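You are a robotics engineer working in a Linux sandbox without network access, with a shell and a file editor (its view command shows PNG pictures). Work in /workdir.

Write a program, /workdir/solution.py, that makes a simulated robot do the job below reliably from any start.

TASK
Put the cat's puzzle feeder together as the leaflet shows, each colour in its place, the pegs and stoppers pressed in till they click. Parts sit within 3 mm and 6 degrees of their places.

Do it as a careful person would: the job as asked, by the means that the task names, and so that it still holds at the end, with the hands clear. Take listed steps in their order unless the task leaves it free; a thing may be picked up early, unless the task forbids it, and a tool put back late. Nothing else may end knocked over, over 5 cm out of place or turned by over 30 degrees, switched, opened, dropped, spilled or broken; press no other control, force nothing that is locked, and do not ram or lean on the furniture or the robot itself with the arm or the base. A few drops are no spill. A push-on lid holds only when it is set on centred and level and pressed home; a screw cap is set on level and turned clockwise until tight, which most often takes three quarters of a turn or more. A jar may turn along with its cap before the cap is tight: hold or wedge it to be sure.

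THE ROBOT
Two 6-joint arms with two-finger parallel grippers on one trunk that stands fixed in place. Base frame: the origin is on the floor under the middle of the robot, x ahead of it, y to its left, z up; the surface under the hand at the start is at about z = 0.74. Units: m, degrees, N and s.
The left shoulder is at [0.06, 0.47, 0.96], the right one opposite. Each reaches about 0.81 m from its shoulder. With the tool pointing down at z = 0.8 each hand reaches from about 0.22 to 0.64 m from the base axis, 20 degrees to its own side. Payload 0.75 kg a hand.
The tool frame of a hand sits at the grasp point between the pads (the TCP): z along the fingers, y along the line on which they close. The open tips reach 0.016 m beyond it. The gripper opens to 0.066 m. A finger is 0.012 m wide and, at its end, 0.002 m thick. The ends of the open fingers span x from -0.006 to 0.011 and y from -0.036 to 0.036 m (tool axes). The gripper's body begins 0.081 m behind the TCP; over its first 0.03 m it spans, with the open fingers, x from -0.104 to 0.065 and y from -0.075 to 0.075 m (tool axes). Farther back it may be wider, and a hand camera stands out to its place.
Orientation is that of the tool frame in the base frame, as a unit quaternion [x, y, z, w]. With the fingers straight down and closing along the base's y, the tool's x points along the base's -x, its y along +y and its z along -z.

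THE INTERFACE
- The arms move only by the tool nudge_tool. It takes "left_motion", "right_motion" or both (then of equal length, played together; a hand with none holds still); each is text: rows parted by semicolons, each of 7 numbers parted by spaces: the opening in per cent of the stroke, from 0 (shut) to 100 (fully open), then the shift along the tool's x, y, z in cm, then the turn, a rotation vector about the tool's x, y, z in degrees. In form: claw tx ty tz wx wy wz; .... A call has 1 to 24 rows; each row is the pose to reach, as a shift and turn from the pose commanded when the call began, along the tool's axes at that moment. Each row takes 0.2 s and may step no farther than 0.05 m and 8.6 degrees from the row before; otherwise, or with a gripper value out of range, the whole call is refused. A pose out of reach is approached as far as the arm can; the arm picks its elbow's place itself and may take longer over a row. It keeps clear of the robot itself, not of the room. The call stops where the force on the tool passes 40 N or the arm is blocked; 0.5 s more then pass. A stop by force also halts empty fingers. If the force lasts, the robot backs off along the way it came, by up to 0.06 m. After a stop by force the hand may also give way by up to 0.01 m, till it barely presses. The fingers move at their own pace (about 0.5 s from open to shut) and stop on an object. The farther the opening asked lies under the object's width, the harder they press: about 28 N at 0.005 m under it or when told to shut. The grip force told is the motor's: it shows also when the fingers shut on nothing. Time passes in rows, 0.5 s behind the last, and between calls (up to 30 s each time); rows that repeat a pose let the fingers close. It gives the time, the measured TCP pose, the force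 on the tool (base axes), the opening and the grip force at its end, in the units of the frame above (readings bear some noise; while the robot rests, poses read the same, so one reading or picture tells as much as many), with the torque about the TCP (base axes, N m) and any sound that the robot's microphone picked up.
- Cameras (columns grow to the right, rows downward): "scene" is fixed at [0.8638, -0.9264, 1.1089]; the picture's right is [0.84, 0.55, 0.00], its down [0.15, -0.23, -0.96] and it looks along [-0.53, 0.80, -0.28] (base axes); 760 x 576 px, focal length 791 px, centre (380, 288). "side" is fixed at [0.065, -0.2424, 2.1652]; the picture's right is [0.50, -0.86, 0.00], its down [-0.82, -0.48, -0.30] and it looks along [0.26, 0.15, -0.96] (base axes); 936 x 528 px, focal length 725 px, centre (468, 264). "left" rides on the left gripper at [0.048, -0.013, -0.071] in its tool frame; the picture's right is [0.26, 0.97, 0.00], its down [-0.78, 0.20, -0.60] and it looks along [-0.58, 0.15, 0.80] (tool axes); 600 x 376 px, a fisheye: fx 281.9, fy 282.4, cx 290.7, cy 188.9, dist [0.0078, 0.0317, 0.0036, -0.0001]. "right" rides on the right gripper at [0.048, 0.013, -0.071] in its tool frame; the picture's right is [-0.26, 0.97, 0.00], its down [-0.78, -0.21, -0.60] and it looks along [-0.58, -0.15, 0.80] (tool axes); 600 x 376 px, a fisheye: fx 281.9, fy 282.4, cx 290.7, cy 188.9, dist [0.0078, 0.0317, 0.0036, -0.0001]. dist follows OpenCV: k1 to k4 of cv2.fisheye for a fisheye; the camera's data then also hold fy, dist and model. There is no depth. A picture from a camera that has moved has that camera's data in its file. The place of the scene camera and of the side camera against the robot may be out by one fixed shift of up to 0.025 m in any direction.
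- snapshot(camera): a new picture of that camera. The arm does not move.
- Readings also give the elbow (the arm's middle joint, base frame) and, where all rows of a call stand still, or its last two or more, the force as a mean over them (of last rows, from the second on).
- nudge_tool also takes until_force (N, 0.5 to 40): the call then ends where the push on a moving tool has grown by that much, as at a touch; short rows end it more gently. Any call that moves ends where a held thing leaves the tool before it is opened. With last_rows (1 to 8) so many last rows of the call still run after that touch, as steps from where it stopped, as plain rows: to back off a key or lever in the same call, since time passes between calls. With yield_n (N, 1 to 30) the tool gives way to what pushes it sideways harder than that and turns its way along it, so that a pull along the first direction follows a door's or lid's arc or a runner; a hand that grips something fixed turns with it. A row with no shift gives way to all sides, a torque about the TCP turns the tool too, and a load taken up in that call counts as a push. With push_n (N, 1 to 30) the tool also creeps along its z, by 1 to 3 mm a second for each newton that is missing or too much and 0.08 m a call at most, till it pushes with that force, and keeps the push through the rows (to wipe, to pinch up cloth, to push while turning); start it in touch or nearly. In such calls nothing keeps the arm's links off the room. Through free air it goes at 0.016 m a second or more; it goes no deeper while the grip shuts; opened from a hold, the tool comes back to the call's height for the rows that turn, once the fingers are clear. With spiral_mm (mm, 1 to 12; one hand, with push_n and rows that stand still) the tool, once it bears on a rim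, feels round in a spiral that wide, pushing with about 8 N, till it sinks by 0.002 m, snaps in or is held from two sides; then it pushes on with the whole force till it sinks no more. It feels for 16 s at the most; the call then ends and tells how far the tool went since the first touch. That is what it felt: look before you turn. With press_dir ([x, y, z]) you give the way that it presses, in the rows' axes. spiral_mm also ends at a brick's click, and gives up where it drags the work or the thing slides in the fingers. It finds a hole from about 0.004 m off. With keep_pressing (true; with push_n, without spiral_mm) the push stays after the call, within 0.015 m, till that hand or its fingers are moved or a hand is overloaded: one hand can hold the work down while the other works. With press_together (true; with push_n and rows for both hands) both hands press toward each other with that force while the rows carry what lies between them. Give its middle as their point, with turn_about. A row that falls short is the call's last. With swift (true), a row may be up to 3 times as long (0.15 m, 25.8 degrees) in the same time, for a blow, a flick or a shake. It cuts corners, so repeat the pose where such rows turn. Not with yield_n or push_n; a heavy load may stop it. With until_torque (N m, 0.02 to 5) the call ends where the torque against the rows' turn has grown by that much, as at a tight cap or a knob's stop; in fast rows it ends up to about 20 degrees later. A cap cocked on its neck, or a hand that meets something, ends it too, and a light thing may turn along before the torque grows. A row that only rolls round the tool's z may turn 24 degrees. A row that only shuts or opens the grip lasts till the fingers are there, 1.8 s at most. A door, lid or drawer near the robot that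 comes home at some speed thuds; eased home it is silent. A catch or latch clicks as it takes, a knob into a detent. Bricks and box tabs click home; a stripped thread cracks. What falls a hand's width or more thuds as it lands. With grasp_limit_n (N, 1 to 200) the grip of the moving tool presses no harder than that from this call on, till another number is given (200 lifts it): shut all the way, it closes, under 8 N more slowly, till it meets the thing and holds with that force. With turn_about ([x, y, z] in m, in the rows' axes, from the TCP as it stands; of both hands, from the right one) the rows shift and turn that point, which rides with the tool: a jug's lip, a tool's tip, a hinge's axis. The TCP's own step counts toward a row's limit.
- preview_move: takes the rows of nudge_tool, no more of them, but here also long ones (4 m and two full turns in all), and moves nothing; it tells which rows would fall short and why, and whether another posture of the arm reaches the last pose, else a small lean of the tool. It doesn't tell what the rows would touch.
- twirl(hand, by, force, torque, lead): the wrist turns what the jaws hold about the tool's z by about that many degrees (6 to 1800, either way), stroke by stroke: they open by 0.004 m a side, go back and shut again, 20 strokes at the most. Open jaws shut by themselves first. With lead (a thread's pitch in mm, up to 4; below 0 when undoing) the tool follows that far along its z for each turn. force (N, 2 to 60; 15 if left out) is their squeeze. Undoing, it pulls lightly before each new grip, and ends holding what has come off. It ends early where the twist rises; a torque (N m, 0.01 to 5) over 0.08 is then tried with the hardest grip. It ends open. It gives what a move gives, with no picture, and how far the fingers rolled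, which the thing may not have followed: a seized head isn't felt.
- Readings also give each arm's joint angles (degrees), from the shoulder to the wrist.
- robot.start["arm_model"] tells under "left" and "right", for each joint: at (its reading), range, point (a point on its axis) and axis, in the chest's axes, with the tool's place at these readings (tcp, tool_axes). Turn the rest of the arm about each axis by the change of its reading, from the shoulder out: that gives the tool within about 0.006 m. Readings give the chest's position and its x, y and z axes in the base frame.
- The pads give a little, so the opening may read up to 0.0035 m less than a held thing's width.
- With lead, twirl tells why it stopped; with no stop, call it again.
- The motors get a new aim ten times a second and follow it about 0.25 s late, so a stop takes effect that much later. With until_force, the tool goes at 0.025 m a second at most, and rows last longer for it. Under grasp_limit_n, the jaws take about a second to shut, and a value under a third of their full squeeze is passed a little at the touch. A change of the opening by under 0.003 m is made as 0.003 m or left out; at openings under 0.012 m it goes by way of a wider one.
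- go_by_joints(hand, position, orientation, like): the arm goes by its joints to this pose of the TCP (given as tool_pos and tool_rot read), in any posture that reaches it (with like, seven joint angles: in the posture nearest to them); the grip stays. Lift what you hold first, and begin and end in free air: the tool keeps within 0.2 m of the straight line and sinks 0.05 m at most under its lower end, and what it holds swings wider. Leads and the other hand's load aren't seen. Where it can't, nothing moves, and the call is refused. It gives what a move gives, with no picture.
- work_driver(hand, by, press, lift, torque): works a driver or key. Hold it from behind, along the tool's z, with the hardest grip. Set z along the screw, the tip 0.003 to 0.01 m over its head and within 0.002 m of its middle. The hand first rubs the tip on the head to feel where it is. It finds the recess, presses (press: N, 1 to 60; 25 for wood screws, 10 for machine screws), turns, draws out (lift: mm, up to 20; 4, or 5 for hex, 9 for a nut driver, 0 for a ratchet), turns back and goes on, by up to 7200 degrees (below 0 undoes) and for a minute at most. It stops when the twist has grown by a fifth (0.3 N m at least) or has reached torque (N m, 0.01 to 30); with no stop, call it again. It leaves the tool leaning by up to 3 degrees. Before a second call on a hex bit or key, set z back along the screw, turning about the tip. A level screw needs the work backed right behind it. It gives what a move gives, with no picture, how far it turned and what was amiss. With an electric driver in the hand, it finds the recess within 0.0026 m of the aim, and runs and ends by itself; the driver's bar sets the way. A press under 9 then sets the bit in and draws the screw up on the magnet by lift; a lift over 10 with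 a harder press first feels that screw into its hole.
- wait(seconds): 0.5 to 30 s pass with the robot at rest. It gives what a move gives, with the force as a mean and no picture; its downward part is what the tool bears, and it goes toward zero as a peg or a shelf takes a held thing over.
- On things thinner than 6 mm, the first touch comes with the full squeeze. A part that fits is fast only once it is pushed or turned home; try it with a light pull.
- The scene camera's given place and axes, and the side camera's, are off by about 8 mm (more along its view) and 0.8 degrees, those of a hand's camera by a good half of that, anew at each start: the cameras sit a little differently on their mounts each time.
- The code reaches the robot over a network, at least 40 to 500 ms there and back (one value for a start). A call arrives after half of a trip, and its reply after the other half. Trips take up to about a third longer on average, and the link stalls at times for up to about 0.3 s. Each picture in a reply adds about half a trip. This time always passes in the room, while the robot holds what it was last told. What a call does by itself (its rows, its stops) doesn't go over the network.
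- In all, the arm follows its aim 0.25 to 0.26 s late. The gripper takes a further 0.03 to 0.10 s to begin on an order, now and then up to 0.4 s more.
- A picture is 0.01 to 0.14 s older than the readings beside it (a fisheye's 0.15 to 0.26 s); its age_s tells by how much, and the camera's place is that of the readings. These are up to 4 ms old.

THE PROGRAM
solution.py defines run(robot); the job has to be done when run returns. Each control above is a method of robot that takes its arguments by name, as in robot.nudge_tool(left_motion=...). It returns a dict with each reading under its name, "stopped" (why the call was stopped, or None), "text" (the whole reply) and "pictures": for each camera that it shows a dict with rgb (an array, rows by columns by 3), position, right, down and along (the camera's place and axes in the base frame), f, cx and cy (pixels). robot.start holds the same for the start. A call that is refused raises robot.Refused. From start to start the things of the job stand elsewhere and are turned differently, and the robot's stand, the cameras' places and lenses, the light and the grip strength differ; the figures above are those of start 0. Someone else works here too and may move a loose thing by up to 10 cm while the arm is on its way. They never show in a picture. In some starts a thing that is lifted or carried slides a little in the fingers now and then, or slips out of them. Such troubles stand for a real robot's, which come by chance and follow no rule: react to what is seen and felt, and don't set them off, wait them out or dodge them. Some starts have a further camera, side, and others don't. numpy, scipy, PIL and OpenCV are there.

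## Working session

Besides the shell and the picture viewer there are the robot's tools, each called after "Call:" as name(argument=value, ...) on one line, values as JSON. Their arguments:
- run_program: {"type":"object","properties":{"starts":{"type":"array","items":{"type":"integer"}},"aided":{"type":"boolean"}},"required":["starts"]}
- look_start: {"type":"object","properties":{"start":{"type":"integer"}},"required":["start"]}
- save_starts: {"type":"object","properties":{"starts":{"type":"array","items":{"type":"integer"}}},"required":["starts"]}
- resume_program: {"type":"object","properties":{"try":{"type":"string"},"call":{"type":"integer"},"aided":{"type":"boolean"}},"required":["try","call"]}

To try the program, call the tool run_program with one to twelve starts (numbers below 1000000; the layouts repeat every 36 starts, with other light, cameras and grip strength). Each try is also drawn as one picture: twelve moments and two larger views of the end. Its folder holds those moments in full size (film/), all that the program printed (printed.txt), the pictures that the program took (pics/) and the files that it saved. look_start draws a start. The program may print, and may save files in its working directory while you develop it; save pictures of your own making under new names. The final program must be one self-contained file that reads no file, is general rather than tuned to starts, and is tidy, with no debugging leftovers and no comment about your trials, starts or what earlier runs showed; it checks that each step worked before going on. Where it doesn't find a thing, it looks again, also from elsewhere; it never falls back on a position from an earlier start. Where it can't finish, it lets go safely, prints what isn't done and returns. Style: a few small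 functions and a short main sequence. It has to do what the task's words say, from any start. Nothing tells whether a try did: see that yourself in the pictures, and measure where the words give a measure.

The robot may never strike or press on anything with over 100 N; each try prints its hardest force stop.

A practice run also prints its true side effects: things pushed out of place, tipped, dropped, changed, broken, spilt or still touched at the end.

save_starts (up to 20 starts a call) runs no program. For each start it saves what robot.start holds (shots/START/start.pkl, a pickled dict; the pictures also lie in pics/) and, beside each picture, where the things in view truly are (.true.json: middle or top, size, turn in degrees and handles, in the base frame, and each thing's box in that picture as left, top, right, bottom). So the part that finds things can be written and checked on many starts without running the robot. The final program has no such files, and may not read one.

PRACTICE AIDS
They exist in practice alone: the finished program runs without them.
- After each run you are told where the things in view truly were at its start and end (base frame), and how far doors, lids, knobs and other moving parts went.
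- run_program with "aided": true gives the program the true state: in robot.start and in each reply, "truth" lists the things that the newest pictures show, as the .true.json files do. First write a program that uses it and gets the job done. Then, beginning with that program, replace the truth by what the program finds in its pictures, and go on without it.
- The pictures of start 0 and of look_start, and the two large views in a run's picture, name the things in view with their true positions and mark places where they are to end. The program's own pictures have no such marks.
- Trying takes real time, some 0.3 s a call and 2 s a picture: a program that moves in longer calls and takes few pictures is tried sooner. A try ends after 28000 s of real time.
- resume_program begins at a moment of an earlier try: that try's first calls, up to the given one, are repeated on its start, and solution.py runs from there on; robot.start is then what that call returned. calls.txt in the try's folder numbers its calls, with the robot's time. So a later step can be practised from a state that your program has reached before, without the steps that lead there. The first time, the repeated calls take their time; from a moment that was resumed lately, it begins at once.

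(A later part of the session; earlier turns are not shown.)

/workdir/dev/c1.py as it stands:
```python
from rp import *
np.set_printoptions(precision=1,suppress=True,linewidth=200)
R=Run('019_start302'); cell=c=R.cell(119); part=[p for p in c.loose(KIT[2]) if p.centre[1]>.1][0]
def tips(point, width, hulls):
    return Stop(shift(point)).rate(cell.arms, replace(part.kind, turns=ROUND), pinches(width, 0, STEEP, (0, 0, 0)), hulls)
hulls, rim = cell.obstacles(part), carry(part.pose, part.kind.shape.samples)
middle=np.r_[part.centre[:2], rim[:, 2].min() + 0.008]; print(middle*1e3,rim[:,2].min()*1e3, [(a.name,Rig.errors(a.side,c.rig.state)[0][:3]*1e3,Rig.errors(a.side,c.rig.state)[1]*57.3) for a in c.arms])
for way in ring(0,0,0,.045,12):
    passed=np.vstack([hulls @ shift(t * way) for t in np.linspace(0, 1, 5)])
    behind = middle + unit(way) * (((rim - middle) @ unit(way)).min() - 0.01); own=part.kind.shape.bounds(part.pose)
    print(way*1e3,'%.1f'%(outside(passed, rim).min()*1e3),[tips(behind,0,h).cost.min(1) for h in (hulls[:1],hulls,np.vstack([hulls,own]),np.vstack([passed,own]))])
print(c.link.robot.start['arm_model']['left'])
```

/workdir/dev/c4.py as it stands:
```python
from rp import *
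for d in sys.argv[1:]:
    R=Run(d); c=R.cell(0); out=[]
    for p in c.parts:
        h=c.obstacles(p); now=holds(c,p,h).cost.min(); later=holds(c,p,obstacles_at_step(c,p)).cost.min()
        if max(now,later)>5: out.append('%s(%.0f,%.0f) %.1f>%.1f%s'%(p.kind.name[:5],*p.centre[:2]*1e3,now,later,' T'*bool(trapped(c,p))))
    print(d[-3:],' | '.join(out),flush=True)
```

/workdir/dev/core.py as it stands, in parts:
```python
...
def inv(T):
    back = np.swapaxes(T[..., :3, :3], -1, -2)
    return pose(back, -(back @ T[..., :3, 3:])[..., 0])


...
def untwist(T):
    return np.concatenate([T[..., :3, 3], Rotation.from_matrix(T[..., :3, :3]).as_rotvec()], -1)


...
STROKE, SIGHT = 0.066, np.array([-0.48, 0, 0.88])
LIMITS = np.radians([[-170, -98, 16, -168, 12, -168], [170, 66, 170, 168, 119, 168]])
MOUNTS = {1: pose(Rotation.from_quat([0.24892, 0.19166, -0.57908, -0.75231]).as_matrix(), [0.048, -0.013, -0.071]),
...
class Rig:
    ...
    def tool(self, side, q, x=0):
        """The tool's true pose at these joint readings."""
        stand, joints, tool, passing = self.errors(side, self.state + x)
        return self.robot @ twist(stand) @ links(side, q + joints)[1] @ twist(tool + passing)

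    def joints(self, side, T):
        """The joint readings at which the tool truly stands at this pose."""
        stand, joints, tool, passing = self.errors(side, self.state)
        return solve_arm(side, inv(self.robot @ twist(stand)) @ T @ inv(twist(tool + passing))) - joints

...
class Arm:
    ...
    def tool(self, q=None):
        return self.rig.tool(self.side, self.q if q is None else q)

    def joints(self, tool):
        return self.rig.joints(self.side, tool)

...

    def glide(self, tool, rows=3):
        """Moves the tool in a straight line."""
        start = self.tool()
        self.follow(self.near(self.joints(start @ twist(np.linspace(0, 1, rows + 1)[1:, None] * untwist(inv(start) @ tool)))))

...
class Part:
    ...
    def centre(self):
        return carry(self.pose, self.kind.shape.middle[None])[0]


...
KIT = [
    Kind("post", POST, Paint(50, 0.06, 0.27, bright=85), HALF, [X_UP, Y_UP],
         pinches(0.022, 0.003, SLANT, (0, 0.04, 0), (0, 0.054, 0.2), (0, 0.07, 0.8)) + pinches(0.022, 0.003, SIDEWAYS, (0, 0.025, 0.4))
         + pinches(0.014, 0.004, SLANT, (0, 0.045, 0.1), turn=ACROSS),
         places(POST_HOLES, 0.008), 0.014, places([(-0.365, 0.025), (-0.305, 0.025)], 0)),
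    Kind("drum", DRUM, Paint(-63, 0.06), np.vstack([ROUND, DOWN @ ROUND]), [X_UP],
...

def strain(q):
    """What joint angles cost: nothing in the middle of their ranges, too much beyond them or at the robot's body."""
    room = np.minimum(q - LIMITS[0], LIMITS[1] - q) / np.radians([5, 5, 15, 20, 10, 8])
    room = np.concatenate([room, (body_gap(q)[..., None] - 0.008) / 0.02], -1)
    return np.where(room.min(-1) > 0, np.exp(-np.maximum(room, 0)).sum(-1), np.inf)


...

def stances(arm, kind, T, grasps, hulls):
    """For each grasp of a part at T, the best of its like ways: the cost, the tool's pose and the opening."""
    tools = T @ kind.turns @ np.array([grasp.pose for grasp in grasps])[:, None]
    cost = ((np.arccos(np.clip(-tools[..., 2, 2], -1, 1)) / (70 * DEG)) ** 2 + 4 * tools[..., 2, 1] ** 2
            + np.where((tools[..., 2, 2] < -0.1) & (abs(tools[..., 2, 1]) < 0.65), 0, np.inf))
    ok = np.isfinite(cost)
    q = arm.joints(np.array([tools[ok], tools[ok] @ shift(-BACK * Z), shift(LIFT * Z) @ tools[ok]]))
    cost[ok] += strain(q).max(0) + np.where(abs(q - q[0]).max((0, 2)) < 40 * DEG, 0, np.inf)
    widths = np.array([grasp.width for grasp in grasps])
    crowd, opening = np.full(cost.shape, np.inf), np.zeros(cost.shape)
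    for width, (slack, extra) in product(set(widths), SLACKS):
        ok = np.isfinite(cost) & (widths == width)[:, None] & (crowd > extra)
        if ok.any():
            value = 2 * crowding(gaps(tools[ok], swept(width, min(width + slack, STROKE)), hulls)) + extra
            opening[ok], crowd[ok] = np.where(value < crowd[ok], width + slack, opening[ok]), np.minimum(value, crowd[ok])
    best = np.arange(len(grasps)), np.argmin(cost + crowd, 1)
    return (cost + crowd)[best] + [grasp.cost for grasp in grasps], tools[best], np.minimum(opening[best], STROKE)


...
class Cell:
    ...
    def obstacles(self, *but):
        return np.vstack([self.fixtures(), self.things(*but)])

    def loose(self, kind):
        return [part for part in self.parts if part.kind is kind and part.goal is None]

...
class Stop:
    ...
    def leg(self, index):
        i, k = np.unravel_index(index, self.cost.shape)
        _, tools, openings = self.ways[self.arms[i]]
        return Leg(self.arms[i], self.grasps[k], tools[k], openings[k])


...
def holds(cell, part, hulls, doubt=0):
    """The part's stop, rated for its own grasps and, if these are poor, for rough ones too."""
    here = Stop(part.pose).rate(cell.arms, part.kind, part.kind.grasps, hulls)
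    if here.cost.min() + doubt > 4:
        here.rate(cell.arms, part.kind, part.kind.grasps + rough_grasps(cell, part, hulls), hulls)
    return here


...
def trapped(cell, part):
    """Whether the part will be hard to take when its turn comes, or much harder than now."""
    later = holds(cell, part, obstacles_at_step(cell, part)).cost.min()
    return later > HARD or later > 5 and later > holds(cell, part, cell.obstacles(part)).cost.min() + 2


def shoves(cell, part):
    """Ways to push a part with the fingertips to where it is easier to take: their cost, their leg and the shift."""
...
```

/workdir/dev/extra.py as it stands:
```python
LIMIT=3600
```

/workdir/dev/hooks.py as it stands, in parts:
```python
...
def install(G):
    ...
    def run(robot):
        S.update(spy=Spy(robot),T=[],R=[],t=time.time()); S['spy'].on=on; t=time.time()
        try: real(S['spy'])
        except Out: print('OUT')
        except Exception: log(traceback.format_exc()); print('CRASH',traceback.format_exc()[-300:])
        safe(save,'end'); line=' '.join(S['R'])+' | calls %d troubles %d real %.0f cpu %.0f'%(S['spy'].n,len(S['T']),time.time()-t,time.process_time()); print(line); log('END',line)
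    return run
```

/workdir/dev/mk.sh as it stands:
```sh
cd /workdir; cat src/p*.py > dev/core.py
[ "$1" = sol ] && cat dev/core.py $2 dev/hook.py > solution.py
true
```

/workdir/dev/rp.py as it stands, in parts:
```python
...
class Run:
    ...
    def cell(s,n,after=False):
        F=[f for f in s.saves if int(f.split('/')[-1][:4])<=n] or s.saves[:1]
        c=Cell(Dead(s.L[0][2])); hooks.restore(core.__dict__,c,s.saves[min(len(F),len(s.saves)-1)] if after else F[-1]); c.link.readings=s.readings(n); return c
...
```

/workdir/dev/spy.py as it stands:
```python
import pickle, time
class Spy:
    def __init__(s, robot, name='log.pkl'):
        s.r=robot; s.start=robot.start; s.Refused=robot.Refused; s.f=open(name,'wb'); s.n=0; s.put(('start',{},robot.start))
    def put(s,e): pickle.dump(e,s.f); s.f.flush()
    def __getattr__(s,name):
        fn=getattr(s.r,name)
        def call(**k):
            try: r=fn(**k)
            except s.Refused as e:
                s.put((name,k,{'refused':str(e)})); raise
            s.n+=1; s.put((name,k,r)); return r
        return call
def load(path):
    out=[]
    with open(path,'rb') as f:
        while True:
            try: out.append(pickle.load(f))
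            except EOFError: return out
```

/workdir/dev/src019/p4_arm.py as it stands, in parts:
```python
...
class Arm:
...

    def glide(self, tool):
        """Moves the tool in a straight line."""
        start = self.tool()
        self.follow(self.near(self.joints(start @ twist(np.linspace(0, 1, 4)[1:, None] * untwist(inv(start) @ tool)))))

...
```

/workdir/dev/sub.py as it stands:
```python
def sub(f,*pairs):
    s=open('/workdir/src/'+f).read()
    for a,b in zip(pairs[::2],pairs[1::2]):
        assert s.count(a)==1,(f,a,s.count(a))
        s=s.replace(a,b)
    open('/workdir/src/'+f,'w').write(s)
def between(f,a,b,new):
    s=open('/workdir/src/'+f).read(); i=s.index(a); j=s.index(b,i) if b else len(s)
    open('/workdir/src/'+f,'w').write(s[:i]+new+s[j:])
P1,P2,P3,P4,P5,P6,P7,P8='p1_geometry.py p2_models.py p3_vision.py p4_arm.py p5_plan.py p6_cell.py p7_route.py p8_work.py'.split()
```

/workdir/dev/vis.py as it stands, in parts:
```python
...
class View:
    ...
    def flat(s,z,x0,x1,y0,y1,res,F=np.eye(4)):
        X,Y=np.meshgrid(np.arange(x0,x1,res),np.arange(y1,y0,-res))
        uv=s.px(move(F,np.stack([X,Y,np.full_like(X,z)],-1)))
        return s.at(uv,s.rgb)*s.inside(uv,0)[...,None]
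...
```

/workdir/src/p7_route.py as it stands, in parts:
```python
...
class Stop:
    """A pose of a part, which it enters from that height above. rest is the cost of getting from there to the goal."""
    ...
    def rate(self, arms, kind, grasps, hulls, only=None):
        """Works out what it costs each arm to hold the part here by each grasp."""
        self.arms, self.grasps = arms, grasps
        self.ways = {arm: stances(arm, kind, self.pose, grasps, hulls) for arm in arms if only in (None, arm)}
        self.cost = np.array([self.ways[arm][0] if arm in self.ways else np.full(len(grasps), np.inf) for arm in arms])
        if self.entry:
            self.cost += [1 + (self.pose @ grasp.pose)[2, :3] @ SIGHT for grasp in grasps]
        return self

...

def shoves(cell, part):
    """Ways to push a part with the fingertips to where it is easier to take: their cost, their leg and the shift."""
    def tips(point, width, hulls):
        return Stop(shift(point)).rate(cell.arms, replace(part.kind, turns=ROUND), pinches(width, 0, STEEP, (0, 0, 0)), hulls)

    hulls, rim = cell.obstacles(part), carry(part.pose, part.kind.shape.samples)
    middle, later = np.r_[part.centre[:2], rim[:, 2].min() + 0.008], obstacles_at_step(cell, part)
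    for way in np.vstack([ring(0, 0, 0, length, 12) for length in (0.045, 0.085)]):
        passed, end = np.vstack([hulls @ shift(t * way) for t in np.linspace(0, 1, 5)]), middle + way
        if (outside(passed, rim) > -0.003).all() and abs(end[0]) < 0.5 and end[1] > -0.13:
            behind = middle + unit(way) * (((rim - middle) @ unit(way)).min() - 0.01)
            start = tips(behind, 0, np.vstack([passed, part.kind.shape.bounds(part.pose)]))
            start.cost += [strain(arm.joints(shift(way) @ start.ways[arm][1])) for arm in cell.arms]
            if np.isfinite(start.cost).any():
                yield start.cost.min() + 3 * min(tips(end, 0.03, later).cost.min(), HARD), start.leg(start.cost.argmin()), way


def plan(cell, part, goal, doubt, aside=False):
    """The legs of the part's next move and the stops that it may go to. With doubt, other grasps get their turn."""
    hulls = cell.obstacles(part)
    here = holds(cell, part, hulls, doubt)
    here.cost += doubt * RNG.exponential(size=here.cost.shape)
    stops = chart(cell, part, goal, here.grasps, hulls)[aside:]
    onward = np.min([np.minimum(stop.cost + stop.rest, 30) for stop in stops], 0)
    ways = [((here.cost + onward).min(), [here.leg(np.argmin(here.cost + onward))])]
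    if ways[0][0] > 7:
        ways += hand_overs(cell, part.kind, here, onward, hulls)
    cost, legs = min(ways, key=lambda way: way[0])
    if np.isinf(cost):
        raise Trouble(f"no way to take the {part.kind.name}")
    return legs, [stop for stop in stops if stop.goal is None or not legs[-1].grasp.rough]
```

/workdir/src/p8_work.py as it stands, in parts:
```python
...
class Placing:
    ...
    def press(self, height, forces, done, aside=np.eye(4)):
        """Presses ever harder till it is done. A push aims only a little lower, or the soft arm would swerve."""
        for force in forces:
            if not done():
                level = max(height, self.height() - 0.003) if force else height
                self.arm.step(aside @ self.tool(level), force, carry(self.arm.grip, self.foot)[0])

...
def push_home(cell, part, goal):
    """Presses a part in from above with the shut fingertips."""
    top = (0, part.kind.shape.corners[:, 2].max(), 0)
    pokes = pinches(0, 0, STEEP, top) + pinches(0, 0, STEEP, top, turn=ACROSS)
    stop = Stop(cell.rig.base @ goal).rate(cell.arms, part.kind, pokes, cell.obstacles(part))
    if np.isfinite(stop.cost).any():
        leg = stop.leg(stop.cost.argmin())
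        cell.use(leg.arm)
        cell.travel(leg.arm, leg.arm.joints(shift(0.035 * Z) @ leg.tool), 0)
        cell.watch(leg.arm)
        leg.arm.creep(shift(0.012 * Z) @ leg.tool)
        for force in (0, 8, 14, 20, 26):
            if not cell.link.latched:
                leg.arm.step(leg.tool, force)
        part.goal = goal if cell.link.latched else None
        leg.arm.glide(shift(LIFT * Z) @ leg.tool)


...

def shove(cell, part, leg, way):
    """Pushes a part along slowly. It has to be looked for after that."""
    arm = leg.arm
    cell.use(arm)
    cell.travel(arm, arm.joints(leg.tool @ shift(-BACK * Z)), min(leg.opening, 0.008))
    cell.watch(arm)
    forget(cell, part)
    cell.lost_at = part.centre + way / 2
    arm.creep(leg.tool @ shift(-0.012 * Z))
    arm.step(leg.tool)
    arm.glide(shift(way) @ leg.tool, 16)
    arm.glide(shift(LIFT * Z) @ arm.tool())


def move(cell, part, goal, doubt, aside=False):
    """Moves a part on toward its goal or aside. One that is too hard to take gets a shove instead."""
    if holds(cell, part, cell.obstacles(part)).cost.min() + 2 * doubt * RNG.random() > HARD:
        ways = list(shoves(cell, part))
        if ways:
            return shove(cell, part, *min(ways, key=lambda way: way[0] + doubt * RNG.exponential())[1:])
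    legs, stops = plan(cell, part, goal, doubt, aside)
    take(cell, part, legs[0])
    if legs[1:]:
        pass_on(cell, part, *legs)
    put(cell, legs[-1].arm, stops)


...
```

```bash
cd /workdir/dev; export OMP_NUM_THREADS=1 OPENBLAS_NUM_THREADS=1; sed -i 's/^R=Run/core.LIMITS[1,1]=69*DEG; core.STEEP=STEEP=np.arange(-70,71,5); R=Run/; /arm_model/d' c1.py; cat >> c1.py <<'E'
for n in (100,119):
    c=R.cell(n); p=[p for p in c.loose(KIT[2]) if p.centre[1]>.1][0]
    h=holds(c,p,c.obstacles(p)); i=np.argsort(h.cost,axis=None)[:4]
    print('   ',[(h.leg(k).arm.name[0],round(h.cost.flat[k],1),h.leg(k).grasp.rough,round(h.leg(k).grasp.width*1e3),round(h.leg(k).opening*1e3),round(np.degrees(np.arccos(-h.leg(k).tool[2,2])))) for k in i])
    W=sorted(shoves(c,p),key=lambda w:w[0]); print(n,trapped(c,p),len(W))
    for cost,l,way in W[:5]: print('   %.1f'%cost,l.arm.name,way*1e3,'o%.0f'%(l.opening*1e3),'lean %.0f'%np.degrees(np.arccos(-l.tool[2,2])),l.arm.joints(l.tool)*57.3)
E
python c1.py | sed 's/np.float64//g; s/array//g'| cut -c1-200
```

```text
[-84.  176.7  -5.7] -13.698139334405445 [('right', ([ 2.9, 18.6,  3.5]), ([-5. , -0.1,  0.1,  4.1,  2. , -4.9])), ('left', ([52.3, 12.7,  3.2]), ([ 3.2, -0.3,  0.4,  0.4,  0.1, -1.1]))]
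[45.  0.  0.] -1.7 [([inf, 2.1]), ([inf, 5.6]), ([inf, 6.4]), ([ inf, 32.5])]
[39.  22.5  0. ] -1.7 [([2.6, 1.8]), ([inf, 3.3]), ([inf, 3.5]), ([inf,  8.])]
[22.5 39.   0. ] -1.7 [([2. , 1.8]), ([11.6,  5.8]), ([12.5,  6.1]), ([36.7, 11.1])]
[ 0. 45.  0.] -2.3 [([1.8, 2. ]), ([ 6.2, 11.7]), ([ 6.5, 12.7]), ([11.4, 28.3])]
[-22.5  39.    0. ] -1.7 [([1.7, 2.5]), ([3.4, inf]), ([3.7, inf]), ([7.8, inf])]
[-39.   22.5   0. ] -1.7 [([1.8, 3.3]), ([2.6, inf]), ([ 3., inf]), ([7.2, inf])]
[-45.   0.   0.] -1.7 [([1.9, inf]), ([2.5, inf]), ([3.1, inf]), ([7.3, inf])]
[-39.  -22.5   0. ] -1.7 [([2.3, inf]), ([7.5, inf]), ([8.9, inf]), ([33.3,  inf])]
[-22.5 -39.    0. ] -5.5 [([3.2, inf]), ([inf, inf]), ([inf, inf]), ([inf, inf])]
[ -0. -45.   0.] -5.5 [([inf, inf]), ([inf, inf]), ([inf, inf]), ([inf, inf])]
[ 22.5 -39.    0. ] -5.5 [([inf, inf]), ([inf, inf]), ([inf, inf]), ([inf, inf])]
[ 39.  -22.5   0. ] -1.7 [([inf, 2.6]), ([inf, inf]), ([inf, inf]), ([inf, inf])]
    [('l', (2.5), False, 14, 30, 38), ('r', (inf), False, 21, 0, 74), ('r', (inf), False, 21, 0, 66), ('r', (inf), False, 21, 0, 70)]
100 True 0
    [('l', (11.8), True, 24, 28, 42), ('l', (11.9), True, 24, 32, 42), ('l', (12.9), True, 24, 28, 42), ('l', (13.7), True, 24, 28, 42)]
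119 True 0
```

```bash
cd /workdir/dev; export OMP_NUM_THREADS=1 OPENBLAS_NUM_THREADS=1; mkdir -p keep; cp ../src/p7_route.py keep/p7_shove.py; cp ../src/p8_work.py keep/p8_shove.py; cat > e.py <<'E'
from sub import *
between(P7,"def shoves(","def plan(","")
between(P8,"def shove(","    legs, stops = plan(","def move(cell, part, goal, doubt, aside=False):\n")
sub(P4,"def glide(self, tool, rows=3):","def glide(self, tool):","np.linspace(0, 1, rows + 1)[1:, None] * untwist(inv(start)","np.linspace(0, 1, 4)[1:, None] * untwist(inv(start)")
sub(P2,"[170, 66, 170,","[170, 69.5, 170,")
sub(P5,'''def strain(q):
    """What joint angles cost: nothing in the middle of their ranges, too much beyond them or at the robot's body."""
    room = np.minimum(q - LIMITS[0], LIMITS[1] - q) / np.radians([5, 5, 15, 20, 10, 8])''',
'''def strain(q, spare=3.5):
    """What joint angles cost: nothing in the middle of their ranges, too much beyond them or at the robot's body.
    The shoulder keeps so many degrees to spare, which it needs in order to press."""
    room = np.minimum(q - LIMITS[0], LIMITS[1] - q - np.radians([0, spare, 0, 0, 0, 0])) / np.radians([5, 5, 15, 20, 10, 8])''',
"def stances(arm, kind, T, grasps, hulls):","def stances(arm, kind, T, grasps, hulls, pressing):",
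"cost[ok] += strain(q).max(0) +","cost[ok] += strain(q, 3.5 * pressing).max(0) +")
sub(P7,"stances(arm, kind, self.pose, grasps, hulls) for","stances(arm, kind, self.pose, grasps, hulls, self.entry > 0) for")
sub(P8,"stop = Stop(cell.rig.base @ goal).rate(cell.arms, part.kind, pokes,","stop = Stop(cell.rig.base @ goal, part.kind.entry).rate(cell.arms, part.kind, pokes,")
E
python e.py; sh mk.sh; (python c4.py $(cd ../runs; ls -d 019*) > o1.txt 2>&1 & python c4.py $(cd ../runs; ls -d 018* 016*) > o2.txt 2>&1; wait); cat o1.txt o2.txt | grep '('; sh tr.sh 019_start305 92 112 150; sh tr.sh 019_start299 290 300 150
```

```text
292 short(366,-106) 5.1>5.1
294 short(203,83) 5.3>5.8
297 short(307,123) 5.2>5.2
298 stopp(-195,133) 6.2>2.4 | stopp(-8,130) 7.9>8.8
299 tall (19,170) 10.6>11.5 T | short(-38,137) 1.3>7.0 T | short(265,120) 7.6>4.5
301 tall (212,-68) 5.2>5.2
302 stopp(-88,170) 2.5>20.5 T
219 tall (203,60) 7.2>7.2 | stopp(-119,156) 5.2>5.7
221 tall (271,-144) 5.0>5.0 | short(238,1) 5.9>6.7 | well(-258,249) inf>inf T
232 short(84,188) 4.7>6.0 | stopp(-151,151) 4.9>7.1 T
240 stopp(-107,123) 5.4>inf T
253 stopp(-73,165) 5.9>5.9
254 short(394,22) 7.4>7.4 | stopp(-247,57) 5.7>2.2
257 short(239,1) 7.2>7.5 | stopp(-190,67) 5.2>5.2
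267 tall (238,-0) 6.6>6.6 | stopp(-265,159) 5.1>1.6
274 tall (257,-4) 5.3>5.3
276 drum(-397,277) 5.1>5.1 | stopp(-104,126) 5.1>inf T
282 drum(-244,208) 5.4>5.4
287 short(320,120) 8.0>8.0
 94 recheck 0.73 [0.7 0.3]
 94 DONE post 27
 94 ===== drum [-75 60 72]
 94 plan drum [-310.3 99.2 26 ] up [1 0.2 0 ] left w38 o54 lean 21 c0.0 doubt 0.0 (False,)
 97 recheck 0.87 [1 0.5]
 102 closed w36.6 miss [-0.3 0.9 0.4 -0.1 -0.1 0.1]
 103 TEXT stopped in row 5 (left hand): the held thing left the tool; the commanded pose is now the measured one
 105 TROUBLE stopped in row 5 (left hand): the held thing left the tool; the commanded pose is now the measured one
 105 recover
 109 survey 2 fe83 fe79 fe77 re86 ye85 bl81 ta88 ta87 ta80 sh85 sh83 sh83 we84 we76 we70 st70 st68 dr75 missing [] hints 0
 109 plan drum [-310.2 99.4 26.1] up [1 0 0] left w38 o54 lean 18 c0.0 doubt 0.4 (False,)
 111 recheck 0.73 [0.6 1.6]
 290 at [0.5 0.7 0.6] [0.1 -0.1 0.2] F [0 -1 -2]
 290 let_go w16.5
 293 recheck 0.88 [0.4 0.5]
 293 plan tall peg [500 0.4 -3 ] up [1 0 -0] right w18 o34 lean 45 c0.0 doubt 0.0 (False,)
 295 look [63 25] [101 107] STRAY base moved [0 0 0]
 295 TROUBLE the base or the mat has moved
 295 recover
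 295 find_base
 297 plan tall peg [500 0.4 -3 ] up [1 0 -0] right w18 o34 lean 40 c0.0 doubt 0.4 (False,)
 299 look [61 36] [99 108] base moved [0 0 0]
 299 recheck 0.77 [2.3 0.6]
```

```bash
cd /workdir; sed -i "s/cpu %.0f'%(S\['spy'\].n,len(S\['T'\]),time.time()-t,time.process_time())/cpu %.0f MB %d'%(S['spy'].n,len(S['T']),time.time()-t,time.process_time(),__import__('resource').getrusage(0).ru_maxrss>>10)/" dev/hooks.py; grep -c ru_maxrss dev/hooks.py; sh dev/mk.sh sol dev/extra.py; rm -rf dev/src020; cp -r src dev/src020; cd dev; OMP_NUM_THREADS=1 python dry.py 006_start37 2>&1 | tail -1
```

```text
1
po po dr st st ta ta ta sh sh sh fe fe fe we we we re ye bl ok | calls 780 troubles 0 real 56 cpu 57 MB 205
```

Call:
run_program(starts=[338,306,307,309,311,313,314,315,317,319])

```text
start 338: the program ran to its end; ended at 1227 s after 797 calls; force stops 0; side effects: none; picture: runs/020_start338/film.png
truly, at the start (base frame, m): puzzle feeder base middle [0.44, -0.093, 0.763], turned -89.0 degrees; wavy fence middle [0.358, -0.338, 0.771], turned -89.0 degrees; wavy fence middle [0.358, -0.384, 0.771], turned -89.0 degrees; wavy fence middle [0.359, -0.43, 0.771], turned -89.0 degrees; treat well middle [0.306, 0.28, 0.767], turned -89.0 degrees; treat well middle [0.307, 0.2, 0.767], turned -89.0 degrees; treat well middle [0.307, 0.134, 0.767], turned -13.0 degrees; knob cover middle [0.382, 0.201, 0.766], turned -89.0 degrees; knob cover middle [0.382, 0.121, 0.766], turned -89.0 degrees; knob cover middle [0.405, 0.27, 0.766], turned 100.0 degrees; forked post middle [0.461, 0.272, 0.794], turned -89.0 degrees; forked post middle [0.461, 0.212, 0.794], turned -89.0 degrees; treat drum middle [0.568, 0.225, 0.772], turned -142.0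 degrees; tall peg middle [0.345, -0.276, 0.761], turned 75.0 degrees; short peg middle [0.304, -0.14, 0.761], turned 26.0 degrees; tall peg middle [0.583, -0.373, 0.761], turned 120.0 degrees
truly, at the end (base frame, m): puzzle feeder base middle [0.44, -0.093, 0.763], turned -89.0 degrees; wavy fence middle [0.388, -0.15, 0.779], turned -89.0 degrees; wavy fence middle [0.39, -0.226, 0.779], turned -89.0 degrees; wavy fence middle [0.389, -0.187, 0.779], turned -89.0 degrees; treat well middle [0.386, -0.091, 0.775], turned -2.0 degrees; treat well middle [0.386, -0.03, 0.775], turned 21.0 degrees; treat well middle [0.385, 0.031, 0.775], turned 113.0 degrees; knob cover middle [0.385, 0.03, 0.797], turned -1.0 degrees; knob cover middle [0.386, -0.03, 0.797], turned 122.0 degrees; knob cover middle [0.385, -0.091, 0.797], turned -54.0 degrees; forked post middle [0.498, 0.043, 0.802], turned -89.0 degrees; forked post middle [0.5, -0.078, 0.802], turned -89.0 degrees; treat drum middle [0.499, -0.018, 0.824], turned 91.0 degrees; tall peg middle [0.465, -0.182, 0.793], turned -83.0 degrees; short peg middle [0.511, -0.181, 0.782], turned -94.0 degrees; tall peg middle [0.51, -0.138, 0.794], turned -76.0 degrees
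po po dr st st ta ta ta sh sh sh fe fe fe we we we re ye bl ok | calls 795 troubles 0 real 1729 cpu 72 MB 274

start 306: the program ran to its end; ended at 1661 s after 1075 calls; force stops 1, the hardest at 40 N; side effects: none; picture: runs/020_start306/film.png
truly, at the start (base frame, m): puzzle feeder base middle [0.455, 0.04, 0.763], turned -90.0 degrees; wavy fence middle [0.37, -0.204, 0.771], turned -90.0 degrees; wavy fence middle [0.37, -0.25, 0.771], turned -90.0 degrees; wavy fence middle [0.37, -0.296, 0.771], turned -90.0 degrees; treat well middle [0.334, 0.471, 0.763], turned -3.0 degrees; treat well middle [0.325, 0.335, 0.767], turned -90.0 degrees; treat well middle [0.313, 0.159, 0.767], turned 165.0 degrees; knob cover middle [0.4, 0.335, 0.766], turned -90.0 degrees; knob cover middle [0.395, 0.269, 0.766], turned -7.0 degrees; knob cover middle [0.407, 0.438, 0.766], turned 114.0 degrees; forked post middle [0.48, 0.405, 0.794], turned -90.0 degrees; forked post middle [0.48, 0.345, 0.794], turned -90.0 degrees; treat drum middle [0.579, 0.424, 0.773], turned 55.0 degrees; tall peg middle [0.446, -0.35, 0.761], turned -19.0 degrees; short peg middle [0.384, -0.451, 0.749], turned -86.0 degrees; tall peg middle [0.324, -0.34, 0.761], turned 68.0 degrees
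truly, at the end (base frame, m): puzzle feeder base middle [0.455, 0.04, 0.763], turned -90.0 degrees; wavy fence middle [0.404, -0.054, 0.779], turned 90.0 degrees; wavy fence middle [0.403, -0.092, 0.779], turned 90.0 degrees; wavy fence middle [0.404, -0.017, 0.779], turned 90.0 degrees; treat well middle [0.402, 0.164, 0.775], turned -9.0 degrees; treat well middle [0.401, 0.104, 0.775], turned 3.0 degrees; treat well middle [0.401, 0.043, 0.775], turned -111.0 degrees; knob cover middle [0.401, 0.164, 0.797], turned 17.0 degrees; knob cover middle [0.401, 0.105, 0.797], turned 83.0 degrees; knob cover middle [0.401, 0.044, 0.797], turned -114.0 degrees; forked post middle [0.516, 0.175, 0.802], turned 90.0 degrees; forked post middle [0.515, 0.055, 0.802], turned 90.0 degrees; treat drum middle [0.515, 0.114, 0.824], turned -90.0 degrees; tall peg middle [0.479, -0.049, 0.794], turned -169.0 degrees; short peg middle [0.479, -0.005, 0.782], turned 79.0 degrees; tall peg middle [0.525, -0.005, 0.793], turned -76.0 degrees
po po dr st st ta ta ta sh sh sh fe fe fe we we we re ye bl ok | calls 1075 troubles 7 real 2509 cpu 125 MB 320

start 307: the program ran to its end; ended at 1135 s after 777 calls; force stops 0; side effects: none; picture: runs/020_start307/film.png
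truly, at the start (base frame, m): puzzle feeder base middle [0.456, -0.058, 0.763], turned -90.0 degrees; wavy fence middle [0.369, -0.301, 0.771], turned -90.0 degrees; wavy fence middle [0.369, -0.347, 0.771], turned -90.0 degrees; wavy fence middle [0.368, -0.393, 0.771], turned -90.0 degrees; treat well middle [0.33, 0.318, 0.767], turned -90.0 degrees; treat well middle [0.329, 0.238, 0.767], turned -90.0 degrees; treat well middle [0.328, 0.158, 0.767], turned -90.0 degrees; knob cover middle [0.613, 0.209, 0.761], turned 142.0 degrees; knob cover middle [0.398, 0.216, 0.766], turned -118.0 degrees; knob cover middle [0.462, 0.36, 0.766], turned 146.0 degrees; forked post middle [0.484, 0.307, 0.794], turned -90.0 degrees; forked post middle [0.484, 0.247, 0.794], turned -90.0 degrees; treat drum middle [0.574, 0.344, 0.771], turned -145.0 degrees; tall peg middle [0.307, -0.05, 0.761], turned 152.0 degrees; short peg middle [0.291, -0.383, 0.761], turned 166.0 degrees; tall peg middle [0.514, -0.462, 0.761], turned 76.0 degrees
truly, at the end (base frame, m): puzzle feeder base middle [0.456, -0.058, 0.763], turned -91.0 degrees; wavy fence middle [0.404, -0.114, 0.779], turned 89.0 degrees; wavy fence middle [0.403, -0.19, 0.779], turned -91.0 degrees; wavy fence middle [0.404, -0.151, 0.779], turned -90.0 degrees; treat well middle [0.402, -0.055, 0.775], turned 8.0 degrees; treat well middle [0.403, 0.068, 0.775], turned 42.0 degrees; treat well middle [0.403, 0.006, 0.775], turned 43.0 degrees; knob cover middle [0.403, 0.068, 0.797], turned 40.0 degrees; knob cover middle [0.403, 0.006, 0.797], turned 62.0 degrees; knob cover middle [0.401, -0.054, 0.797], turned -32.0 degrees; forked post middle [0.517, 0.076, 0.802], turned -90.0 degrees; forked post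 middle [0.517, -0.044, 0.802], turned -91.0 degrees; treat drum middle [0.517, 0.016, 0.824], turned 89.0 degrees; tall peg middle [0.526, -0.104, 0.793], turned -52.0 degrees; short peg middle [0.48, -0.103, 0.783], turned 176.0 degrees; tall peg middle [0.525, -0.192, 0.794], turned -117.0 degrees
po po dr st st ta ta ta sh sh sh fe fe fe we we we re ye bl ok | calls 777 troubles 2 real 1641 cpu 77 MB 272

start 309: the program ran to its end; ended at 1376 s after 993 calls; force stops 0; side effects: none; picture: runs/020_start309/film.png
truly, at the start (base frame, m): puzzle feeder base middle [0.455, 0.04, 0.763], turned -90.0 degrees; wavy fence middle [0.37, -0.204, 0.771], turned -90.0 degrees; wavy fence middle [0.37, -0.25, 0.771], turned -90.0 degrees; wavy fence middle [0.37, -0.296, 0.771], turned -90.0 degrees; treat well middle [0.405, 0.346, 0.767], turned 134.0 degrees; treat well middle [0.335, 0.328, 0.767], turned -4.0 degrees; treat well middle [0.325, 0.255, 0.767], turned -90.0 degrees; knob cover middle [0.308, 0.178, 0.766], turned -80.0 degrees; knob cover middle [0.4, 0.255, 0.766], turned -90.0 degrees; knob cover middle [0.477, 0.478, 0.76], turned 38.0 degrees; forked post middle [0.48, 0.405, 0.794], turned -90.0 degrees; forked post middle [0.48, 0.345, 0.794], turned -90.0 degrees; treat drum middle [0.741, 0.455, 0.759], turned 112.0 degrees; tall peg middle [0.626, -0.249, 0.749], turned 2.0 degrees; short peg middle [0.538, -0.162, 0.761], turned 82.0 degrees; tall peg middle [0.324, -0.049, 0.761], turned -38.0 degrees
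truly, at the end (base frame, m): puzzle feeder base middle [0.455, 0.04, 0.763], turned -90.0 degrees; wavy fence middle [0.403, -0.016, 0.779], turned 90.0 degrees; wavy fence middle [0.403, -0.092, 0.779], turned -90.0 degrees; wavy fence middle [0.403, -0.054, 0.779], turned 90.0 degrees; treat well middle [0.402, 0.042, 0.775], turned -132.0 degrees; treat well middle [0.4, 0.165, 0.775], turned -80.0 degrees; treat well middle [0.401, 0.104, 0.775], turned 30.0 degrees; knob cover middle [0.4, 0.164, 0.797], turned -23.0 degrees; knob cover middle [0.401, 0.104, 0.797], turned 58.0 degrees; knob cover middle [0.401, 0.043, 0.797], turned -157.0 degrees; forked post middle [0.515, 0.175, 0.802], turned 90.0 degrees; forked post middle [0.515, 0.055, 0.802], turned 90.0 degrees; treat drum middle [0.515, 0.116, 0.824], turned 90.0 degrees; tall peg middle [0.479, -0.049, 0.793], turned -30.0 degrees; short peg middle [0.525, -0.049, 0.783], turned -101.0 degrees; tall peg middle [0.525, -0.093, 0.793], turned -102.0 degrees
po po dr st st ta ta ta sh sh sh fe fe fe we we we re ye bl ok | calls 993 troubles 1 real 2035 cpu 101 MB 273

start 311: the program ran to its end; ended at 1021 s after 750 calls; force stops 0; side effects: none; picture: runs/020_start311/film.png
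truly, at the start (base frame, m): puzzle feeder base middle [0.448, -0.055, 0.763], turned -89.0 degrees; wavy fence middle [0.367, -0.3, 0.771], turned -89.0 degrees; wavy fence middle [0.368, -0.346, 0.771], turned -89.0 degrees; wavy fence middle [0.369, -0.392, 0.771], turned -89.0 degrees; treat well middle [0.312, 0.318, 0.767], turned -89.0 degrees; treat well middle [0.305, 0.25, 0.767], turned -28.0 degrees; treat well middle [0.391, 0.239, 0.767], turned -37.0 degrees; knob cover middle [0.302, -0.056, 0.766], turned 82.0 degrees; knob cover middle [0.39, 0.159, 0.766], turned -89.0 degrees; knob cover middle [0.408, 0.354, 0.766], turned 2.0 degrees; forked post middle [0.467, 0.31, 0.794], turned -89.0 degrees; forked post middle [0.468, 0.25, 0.794], turned -89.0 degrees; treat drum middle [0.575, 0.265, 0.771], turned -155.0 degrees; tall peg middle [0.317, -0.176, 0.761], turned -25.0 degrees; short peg middle [0.464, -0.509, 0.749], turned -86.0 degrees; tall peg middle [0.43, -0.407, 0.761], turned 179.0 degrees
truly, at the end (base frame, m): puzzle feeder base middle [0.448, -0.055, 0.763], turned -89.0 degrees; wavy fence middle [0.397, -0.111, 0.779], turned -89.0 degrees; wavy fence middle [0.398, -0.15, 0.779], turned -89.0 degrees; wavy fence middle [0.398, -0.188, 0.779], turned -89.0 degrees; treat well middle [0.392, 0.07, 0.775], turned 15.0 degrees; treat well middle [0.393, 0.008, 0.775], turned 106.0 degrees; treat well middle [0.394, -0.052, 0.775], turned 20.0 degrees; knob cover middle [0.392, 0.07, 0.797], turned 98.0 degrees; knob cover middle [0.393, 0.009, 0.797], turned -15.0 degrees; knob cover middle [0.394, -0.052, 0.797], turned 178.0 degrees; forked post middle [0.508, -0.039, 0.802], turned -89.0 degrees; forked post middle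 [0.506, 0.081, 0.802], turned 91.0 degrees; treat drum middle [0.507, 0.02, 0.824], turned 91.0 degrees; tall peg middle [0.519, -0.099, 0.794], turned -54.0 degrees; short peg middle [0.473, -0.1, 0.782], turned -19.0 degrees; tall peg middle [0.52, -0.187, 0.794], turned -102.0 degrees
po po dr st st ta ta ta sh sh sh fe fe fe we we we re ye bl ok | calls 750 troubles 2 real 1497 cpu 102 MB 326

start 313: the program ran to its end; ended at 1231 s after 796 calls; force stops 0; side effects: none; picture: runs/020_start313/film.png
truly, at the start (base frame, m): puzzle feeder base middle [0.455, -0.06, 0.763], turned -90.0 degrees; wavy fence middle [0.37, -0.304, 0.771], turned -90.0 degrees; wavy fence middle [0.37, -0.35, 0.771], turned -90.0 degrees; wavy fence middle [0.37, -0.396, 0.771], turned -90.0 degrees; treat well middle [0.302, 0.304, 0.767], turned 104.0 degrees; treat well middle [0.319, 0.204, 0.767], turned 128.0 degrees; treat well middle [0.303, 0.122, 0.767], turned -173.0 degrees; knob cover middle [0.43, 0.236, 0.766], turned -176.0 degrees; knob cover middle [0.412, 0.146, 0.766], turned 110.0 degrees; knob cover middle [0.377, 0.34, 0.766], turned 56.0 degrees; forked post middle [0.48, 0.305, 0.794], turned -90.0 degrees; forked post middle [0.48, 0.245, 0.794], turned -90.0 degrees; treat drum middle [0.567, 0.326, 0.771], turned 134.0 degrees; tall peg middle [0.462, -0.456, 0.761], turned 41.0 degrees; short peg middle [0.334, -0.147, 0.761], turned -36.0 degrees; tall peg middle [0.618, -0.184, 0.749], turned 2.0 degrees
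truly, at the end (base frame, m): puzzle feeder base middle [0.455, -0.06, 0.763], turned -90.0 degrees; wavy fence middle [0.403, -0.192, 0.779], turned -90.0 degrees; wavy fence middle [0.403, -0.154, 0.779], turned -90.0 degrees; wavy fence middle [0.403, -0.116, 0.779], turned -90.0 degrees; treat well middle [0.401, -0.057, 0.775], turned -133.0 degrees; treat well middle [0.401, 0.065, 0.775], turned -109.0 degrees; treat well middle [0.401, 0.004, 0.775], turned -48.0 degrees; knob cover middle [0.402, 0.065, 0.797], turned -102.0 degrees; knob cover middle [0.401, 0.004, 0.797], turned -51.0 degrees; knob cover middle [0.401, -0.057, 0.797], turned 163.0 degrees; forked post middle [0.515, -0.045, 0.802], turned -90.0 degrees; forked post middle [0.515, 0.075, 0.802], turned -90.0 degrees; treat drum middle [0.515, 0.013, 0.824], turned 90.0 degrees; tall peg middle [0.525, -0.193, 0.794], turned -84.0 degrees; short peg middle [0.479, -0.193, 0.783], turned -54.0 degrees; tall peg middle [0.525, -0.105, 0.794], turned 169.0 degrees
po po dr st st ta ta ta sh sh sh fe fe fe we we we re ye bl ok | calls 796 troubles 3 real 1739 cpu 116 MB 271

start 314: the program ran to its end; ended at 1207 s after 853 calls; force stops 0; side effects: none; picture: runs/020_start314/film.png
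truly, at the start (base frame, m): puzzle feeder base middle [0.455, -0.06, 0.763], turned -90.0 degrees; wavy fence middle [0.37, -0.304, 0.771], turned -90.0 degrees; wavy fence middle [0.37, -0.35, 0.771], turned -90.0 degrees; wavy fence middle [0.37, -0.396, 0.771], turned -90.0 degrees; treat well middle [0.506, 0.372, 0.762], turned 140.0 degrees; treat well middle [0.311, 0.227, 0.767], turned 106.0 degrees; treat well middle [0.325, 0.155, 0.767], turned -90.0 degrees; knob cover middle [0.4, 0.235, 0.766], turned -90.0 degrees; knob cover middle [0.4, 0.155, 0.766], turned -90.0 degrees; knob cover middle [0.426, 0.334, 0.766], turned -14.0 degrees; forked post middle [0.48, 0.305, 0.794], turned -90.0 degrees; forked post middle [0.48, 0.245, 0.794], turned -90.0 degrees; treat drum middle [0.555, 0.25, 0.777], turned -90.0 degrees; tall peg middle [0.595, -0.115, 0.761], turned 119.0 degrees; short peg middle [0.448, -0.283, 0.761], turned -151.0 degrees; tall peg middle [0.411, -0.558, 0.749], turned -88.0 degrees
truly, at the end (base frame, m): puzzle feeder base middle [0.455, -0.06, 0.763], turned -90.0 degrees; wavy fence middle [0.403, -0.154, 0.779], turned -90.0 degrees; wavy fence middle [0.403, -0.192, 0.779], turned -90.0 degrees; wavy fence middle [0.403, -0.116, 0.779], turned -90.0 degrees; treat well middle [0.4, -0.056, 0.775], turned -43.0 degrees; treat well middle [0.4, 0.065, 0.775], turned -140.0 degrees; treat well middle [0.4, 0.004, 0.775], turned 121.0 degrees; knob cover middle [0.4, 0.065, 0.797], turned 62.0 degrees; knob cover middle [0.401, 0.005, 0.797], turned 117.0 degrees; knob cover middle [0.401, -0.056, 0.797], turned -176.0 degrees; forked post middle [0.515, 0.075, 0.802], turned -90.0 degrees; forked post middle [0.515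, -0.045, 0.802], turned -90.0 degrees; treat drum middle [0.515, 0.014, 0.824], turned -90.0 degrees; tall peg middle [0.479, -0.149, 0.794], turned 166.0 degrees; short peg middle [0.479, -0.105, 0.783], turned 162.0 degrees; tall peg middle [0.525, -0.105, 0.793], turned 37.0 degrees
po po dr st st ta ta ta sh sh sh fe fe fe we we we re ye bl ok | calls 853 troubles 4 real 1700 cpu 97 MB 300

start 315: the program ran to its end; ended at 1481 s after 946 calls; force stops 0; side effects: none; picture: runs/020_start315/film.png
truly, at the start (base frame, m): puzzle feeder base middle [0.458, -0.049, 0.763], turned -88.0 degrees; wavy fence middle [0.38, -0.296, 0.771], turned -88.0 degrees; wavy fence middle [0.382, -0.342, 0.771], turned -88.0 degrees; wavy fence middle [0.383, -0.388, 0.771], turned -88.0 degrees; treat well middle [0.298, 0.341, 0.767], turned 25.0 degrees; treat well middle [0.318, 0.26, 0.767], turned -159.0 degrees; treat well middle [0.322, 0.162, 0.767], turned -88.0 degrees; knob cover middle [0.308, 0.081, 0.766], turned 98.0 degrees; knob cover middle [0.42, 0.216, 0.766], turned 160.0 degrees; knob cover middle [0.392, 0.324, 0.766], turned -88.0 degrees; forked post middle [0.473, 0.316, 0.794], turned -88.0 degrees; forked post middle [0.474, 0.256, 0.794], turned -88.0 degrees; treat drum middle [0.582, 0.26, 0.771], turned -7.0 degrees; tall peg middle [0.312, -0.062, 0.761], turned -160.0 degrees; short peg middle [0.33, -0.438, 0.761], turned 122.0 degrees; tall peg middle [0.534, -0.456, 0.761], turned 52.0 degrees
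truly, at the end (base frame, m): puzzle feeder base middle [0.457, -0.049, 0.763], turned -88.0 degrees; wavy fence middle [0.407, -0.106, 0.779], turned 92.0 degrees; wavy fence middle [0.41, -0.182, 0.779], turned -88.0 degrees; wavy fence middle [0.409, -0.144, 0.779], turned -88.0 degrees; treat well middle [0.403, -0.048, 0.775], turned 133.0 degrees; treat well middle [0.398, 0.074, 0.775], turned -35.0 degrees; treat well middle [0.401, 0.014, 0.775], turned 23.0 degrees; knob cover middle [0.398, 0.074, 0.797], turned -171.0 degrees; knob cover middle [0.401, 0.014, 0.797], turned -12.0 degrees; knob cover middle [0.404, -0.049, 0.797], turned 78.0 degrees; forked post middle [0.517, -0.031, 0.802], turned -88.0 degrees; forked post middle [0.513, 0.088, 0.802], turned -88.0 degrees; treat drum middle [0.515, 0.028, 0.824], turned -88.0 degrees; tall peg middle [0.529, -0.091, 0.794], turned -69.0 degrees; short peg middle [0.483, -0.093, 0.782], turned 45.0 degrees; tall peg middle [0.532, -0.179, 0.793], turned -125.0 degrees
po po dr st st ta ta ta sh sh sh fe fe fe we we we re ye bl ok | calls 945 troubles 3 real 2081 cpu 147 MB 386

start 317: the program ran to its end; ended at 1348 s after 770 calls; force stops 0; side effects: none; picture: runs/020_start317/film.png
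truly, at the start (base frame, m): puzzle feeder base middle [0.448, -0.059, 0.763], turned -89.0 degrees; wavy fence middle [0.365, -0.303, 0.771], turned -89.0 degrees; wavy fence middle [0.366, -0.349, 0.771], turned -89.0 degrees; wavy fence middle [0.366, -0.395, 0.771], turned -89.0 degrees; treat well middle [0.314, 0.315, 0.767], turned -89.0 degrees; treat well middle [0.305, 0.251, 0.767], turned -110.0 degrees; treat well middle [0.552, 0.373, 0.763], turned 84.0 degrees; knob cover middle [0.39, 0.236, 0.766], turned -89.0 degrees; knob cover middle [0.391, 0.156, 0.766], turned -89.0 degrees; knob cover middle [0.389, 0.316, 0.766], turned -89.0 degrees; forked post middle [0.469, 0.307, 0.794], turned -89.0 degrees; forked post middle [0.47, 0.247, 0.794], turned -89.0 degrees; treat drum middle [0.545, 0.252, 0.777], turned -89.0 degrees; tall peg middle [0.289, -0.371, 0.761], turned -27.0 degrees; short peg middle [0.567, -0.254, 0.761], turned 42.0 degrees; tall peg middle [0.441, -0.374, 0.761], turned -15.0 degrees
truly, at the end (base frame, m): puzzle feeder base middle [0.448, -0.059, 0.763], turned -89.0 degrees; wavy fence middle [0.397, -0.153, 0.779], turned -89.0 degrees; wavy fence middle [0.397, -0.191, 0.779], turned -89.0 degrees; wavy fence middle [0.397, -0.115, 0.779], turned -89.0 degrees; treat well middle [0.392, 0.066, 0.775], turned 20.0 degrees; treat well middle [0.394, -0.056, 0.775], turned 44.0 degrees; treat well middle [0.393, 0.005, 0.775], turned -98.0 degrees; knob cover middle [0.391, 0.066, 0.797], turned 60.0 degrees; knob cover middle [0.393, 0.006, 0.797], turned 103.0 degrees; knob cover middle [0.394, -0.056, 0.797], turned 98.0 degrees; forked post middle [0.508, -0.043, 0.802], turned -89.0 degrees; forked post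 middle [0.507, 0.077, 0.802], turned -89.0 degrees; treat drum middle [0.507, 0.015, 0.824], turned -89.0 degrees; tall peg middle [0.518, -0.103, 0.793], turned -101.0 degrees; short peg middle [0.472, -0.103, 0.783], turned 141.0 degrees; tall peg middle [0.473, -0.147, 0.794], turned 165.0 degrees
po po dr st st ta ta ta sh sh sh fe fe fe we we we re ye bl ok | calls 770 troubles 1 real 1755 cpu 80 MB 312

start 319: the program ran to its end; ended at 1675 s after 952 calls; force stops 0; side effects: none; picture: runs/020_start319/film.png
truly, at the start (base frame, m): puzzle feeder base middle [0.455, -0.01, 0.763], turned -90.0 degrees; wavy fence middle [0.37, -0.254, 0.771], turned -90.0 degrees; wavy fence middle [0.37, -0.3, 0.771], turned -90.0 degrees; wavy fence middle [0.37, -0.346, 0.771], turned -90.0 degrees; treat well middle [0.308, 0.405, 0.767], turned 44.0 degrees; treat well middle [0.325, 0.285, 0.767], turned -90.0 degrees; treat well middle [0.325, 0.205, 0.767], turned -90.0 degrees; knob cover middle [0.4, 0.285, 0.766], turned -90.0 degrees; knob cover middle [0.4, 0.205, 0.766], turned -90.0 degrees; knob cover middle [0.423, 0.424, 0.761], turned -148.0 degrees; forked post middle [0.48, 0.355, 0.794], turned -90.0 degrees; forked post middle [0.48, 0.295, 0.794], turned -90.0 degrees; treat drum middle [0.556, 0.324, 0.778], turned 110.0 degrees; tall peg middle [0.444, -0.237, 0.761], turned -48.0 degrees; short peg middle [0.584, -0.42, 0.761], turned 80.0 degrees; tall peg middle [0.307, -0.083, 0.761], turned -18.0 degrees
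truly, at the end (base frame, m): puzzle feeder base middle [0.455, -0.01, 0.763], turned -90.0 degrees; wavy fence middle [0.403, -0.066, 0.779], turned 90.0 degrees; wavy fence middle [0.403, -0.142, 0.779], turned -90.0 degrees; wavy fence middle [0.403, -0.104, 0.779], turned -90.0 degrees; treat well middle [0.401, 0.116, 0.775], turned 23.0 degrees; treat well middle [0.401, 0.055, 0.775], turned 17.0 degrees; treat well middle [0.4, -0.006, 0.775], turned 39.0 degrees; knob cover middle [0.4, 0.116, 0.797], turned 57.0 degrees; knob cover middle [0.401, 0.055, 0.797], turned 68.0 degrees; knob cover middle [0.4, -0.006, 0.797], turned 31.0 degrees; forked post middle [0.515, 0.005, 0.802], turned -90.0 degrees; forked post middle [0.515, 0.125, 0.802], turned 90.0 degrees; treat drum middle [0.515, 0.064, 0.824], turned 90.0 degrees; tall peg middle [0.479, -0.099, 0.794], turned 155.0 degrees; short peg middle [0.525, -0.099, 0.783], turned -115.0 degrees; tall peg middle [0.525, -0.143, 0.794], turned -70.0 degrees
po po dr st st ta ta ta sh sh sh fe fe fe we we we re ye bl ok | calls 952 troubles 7 real 2247 cpu 163 MB 375
```

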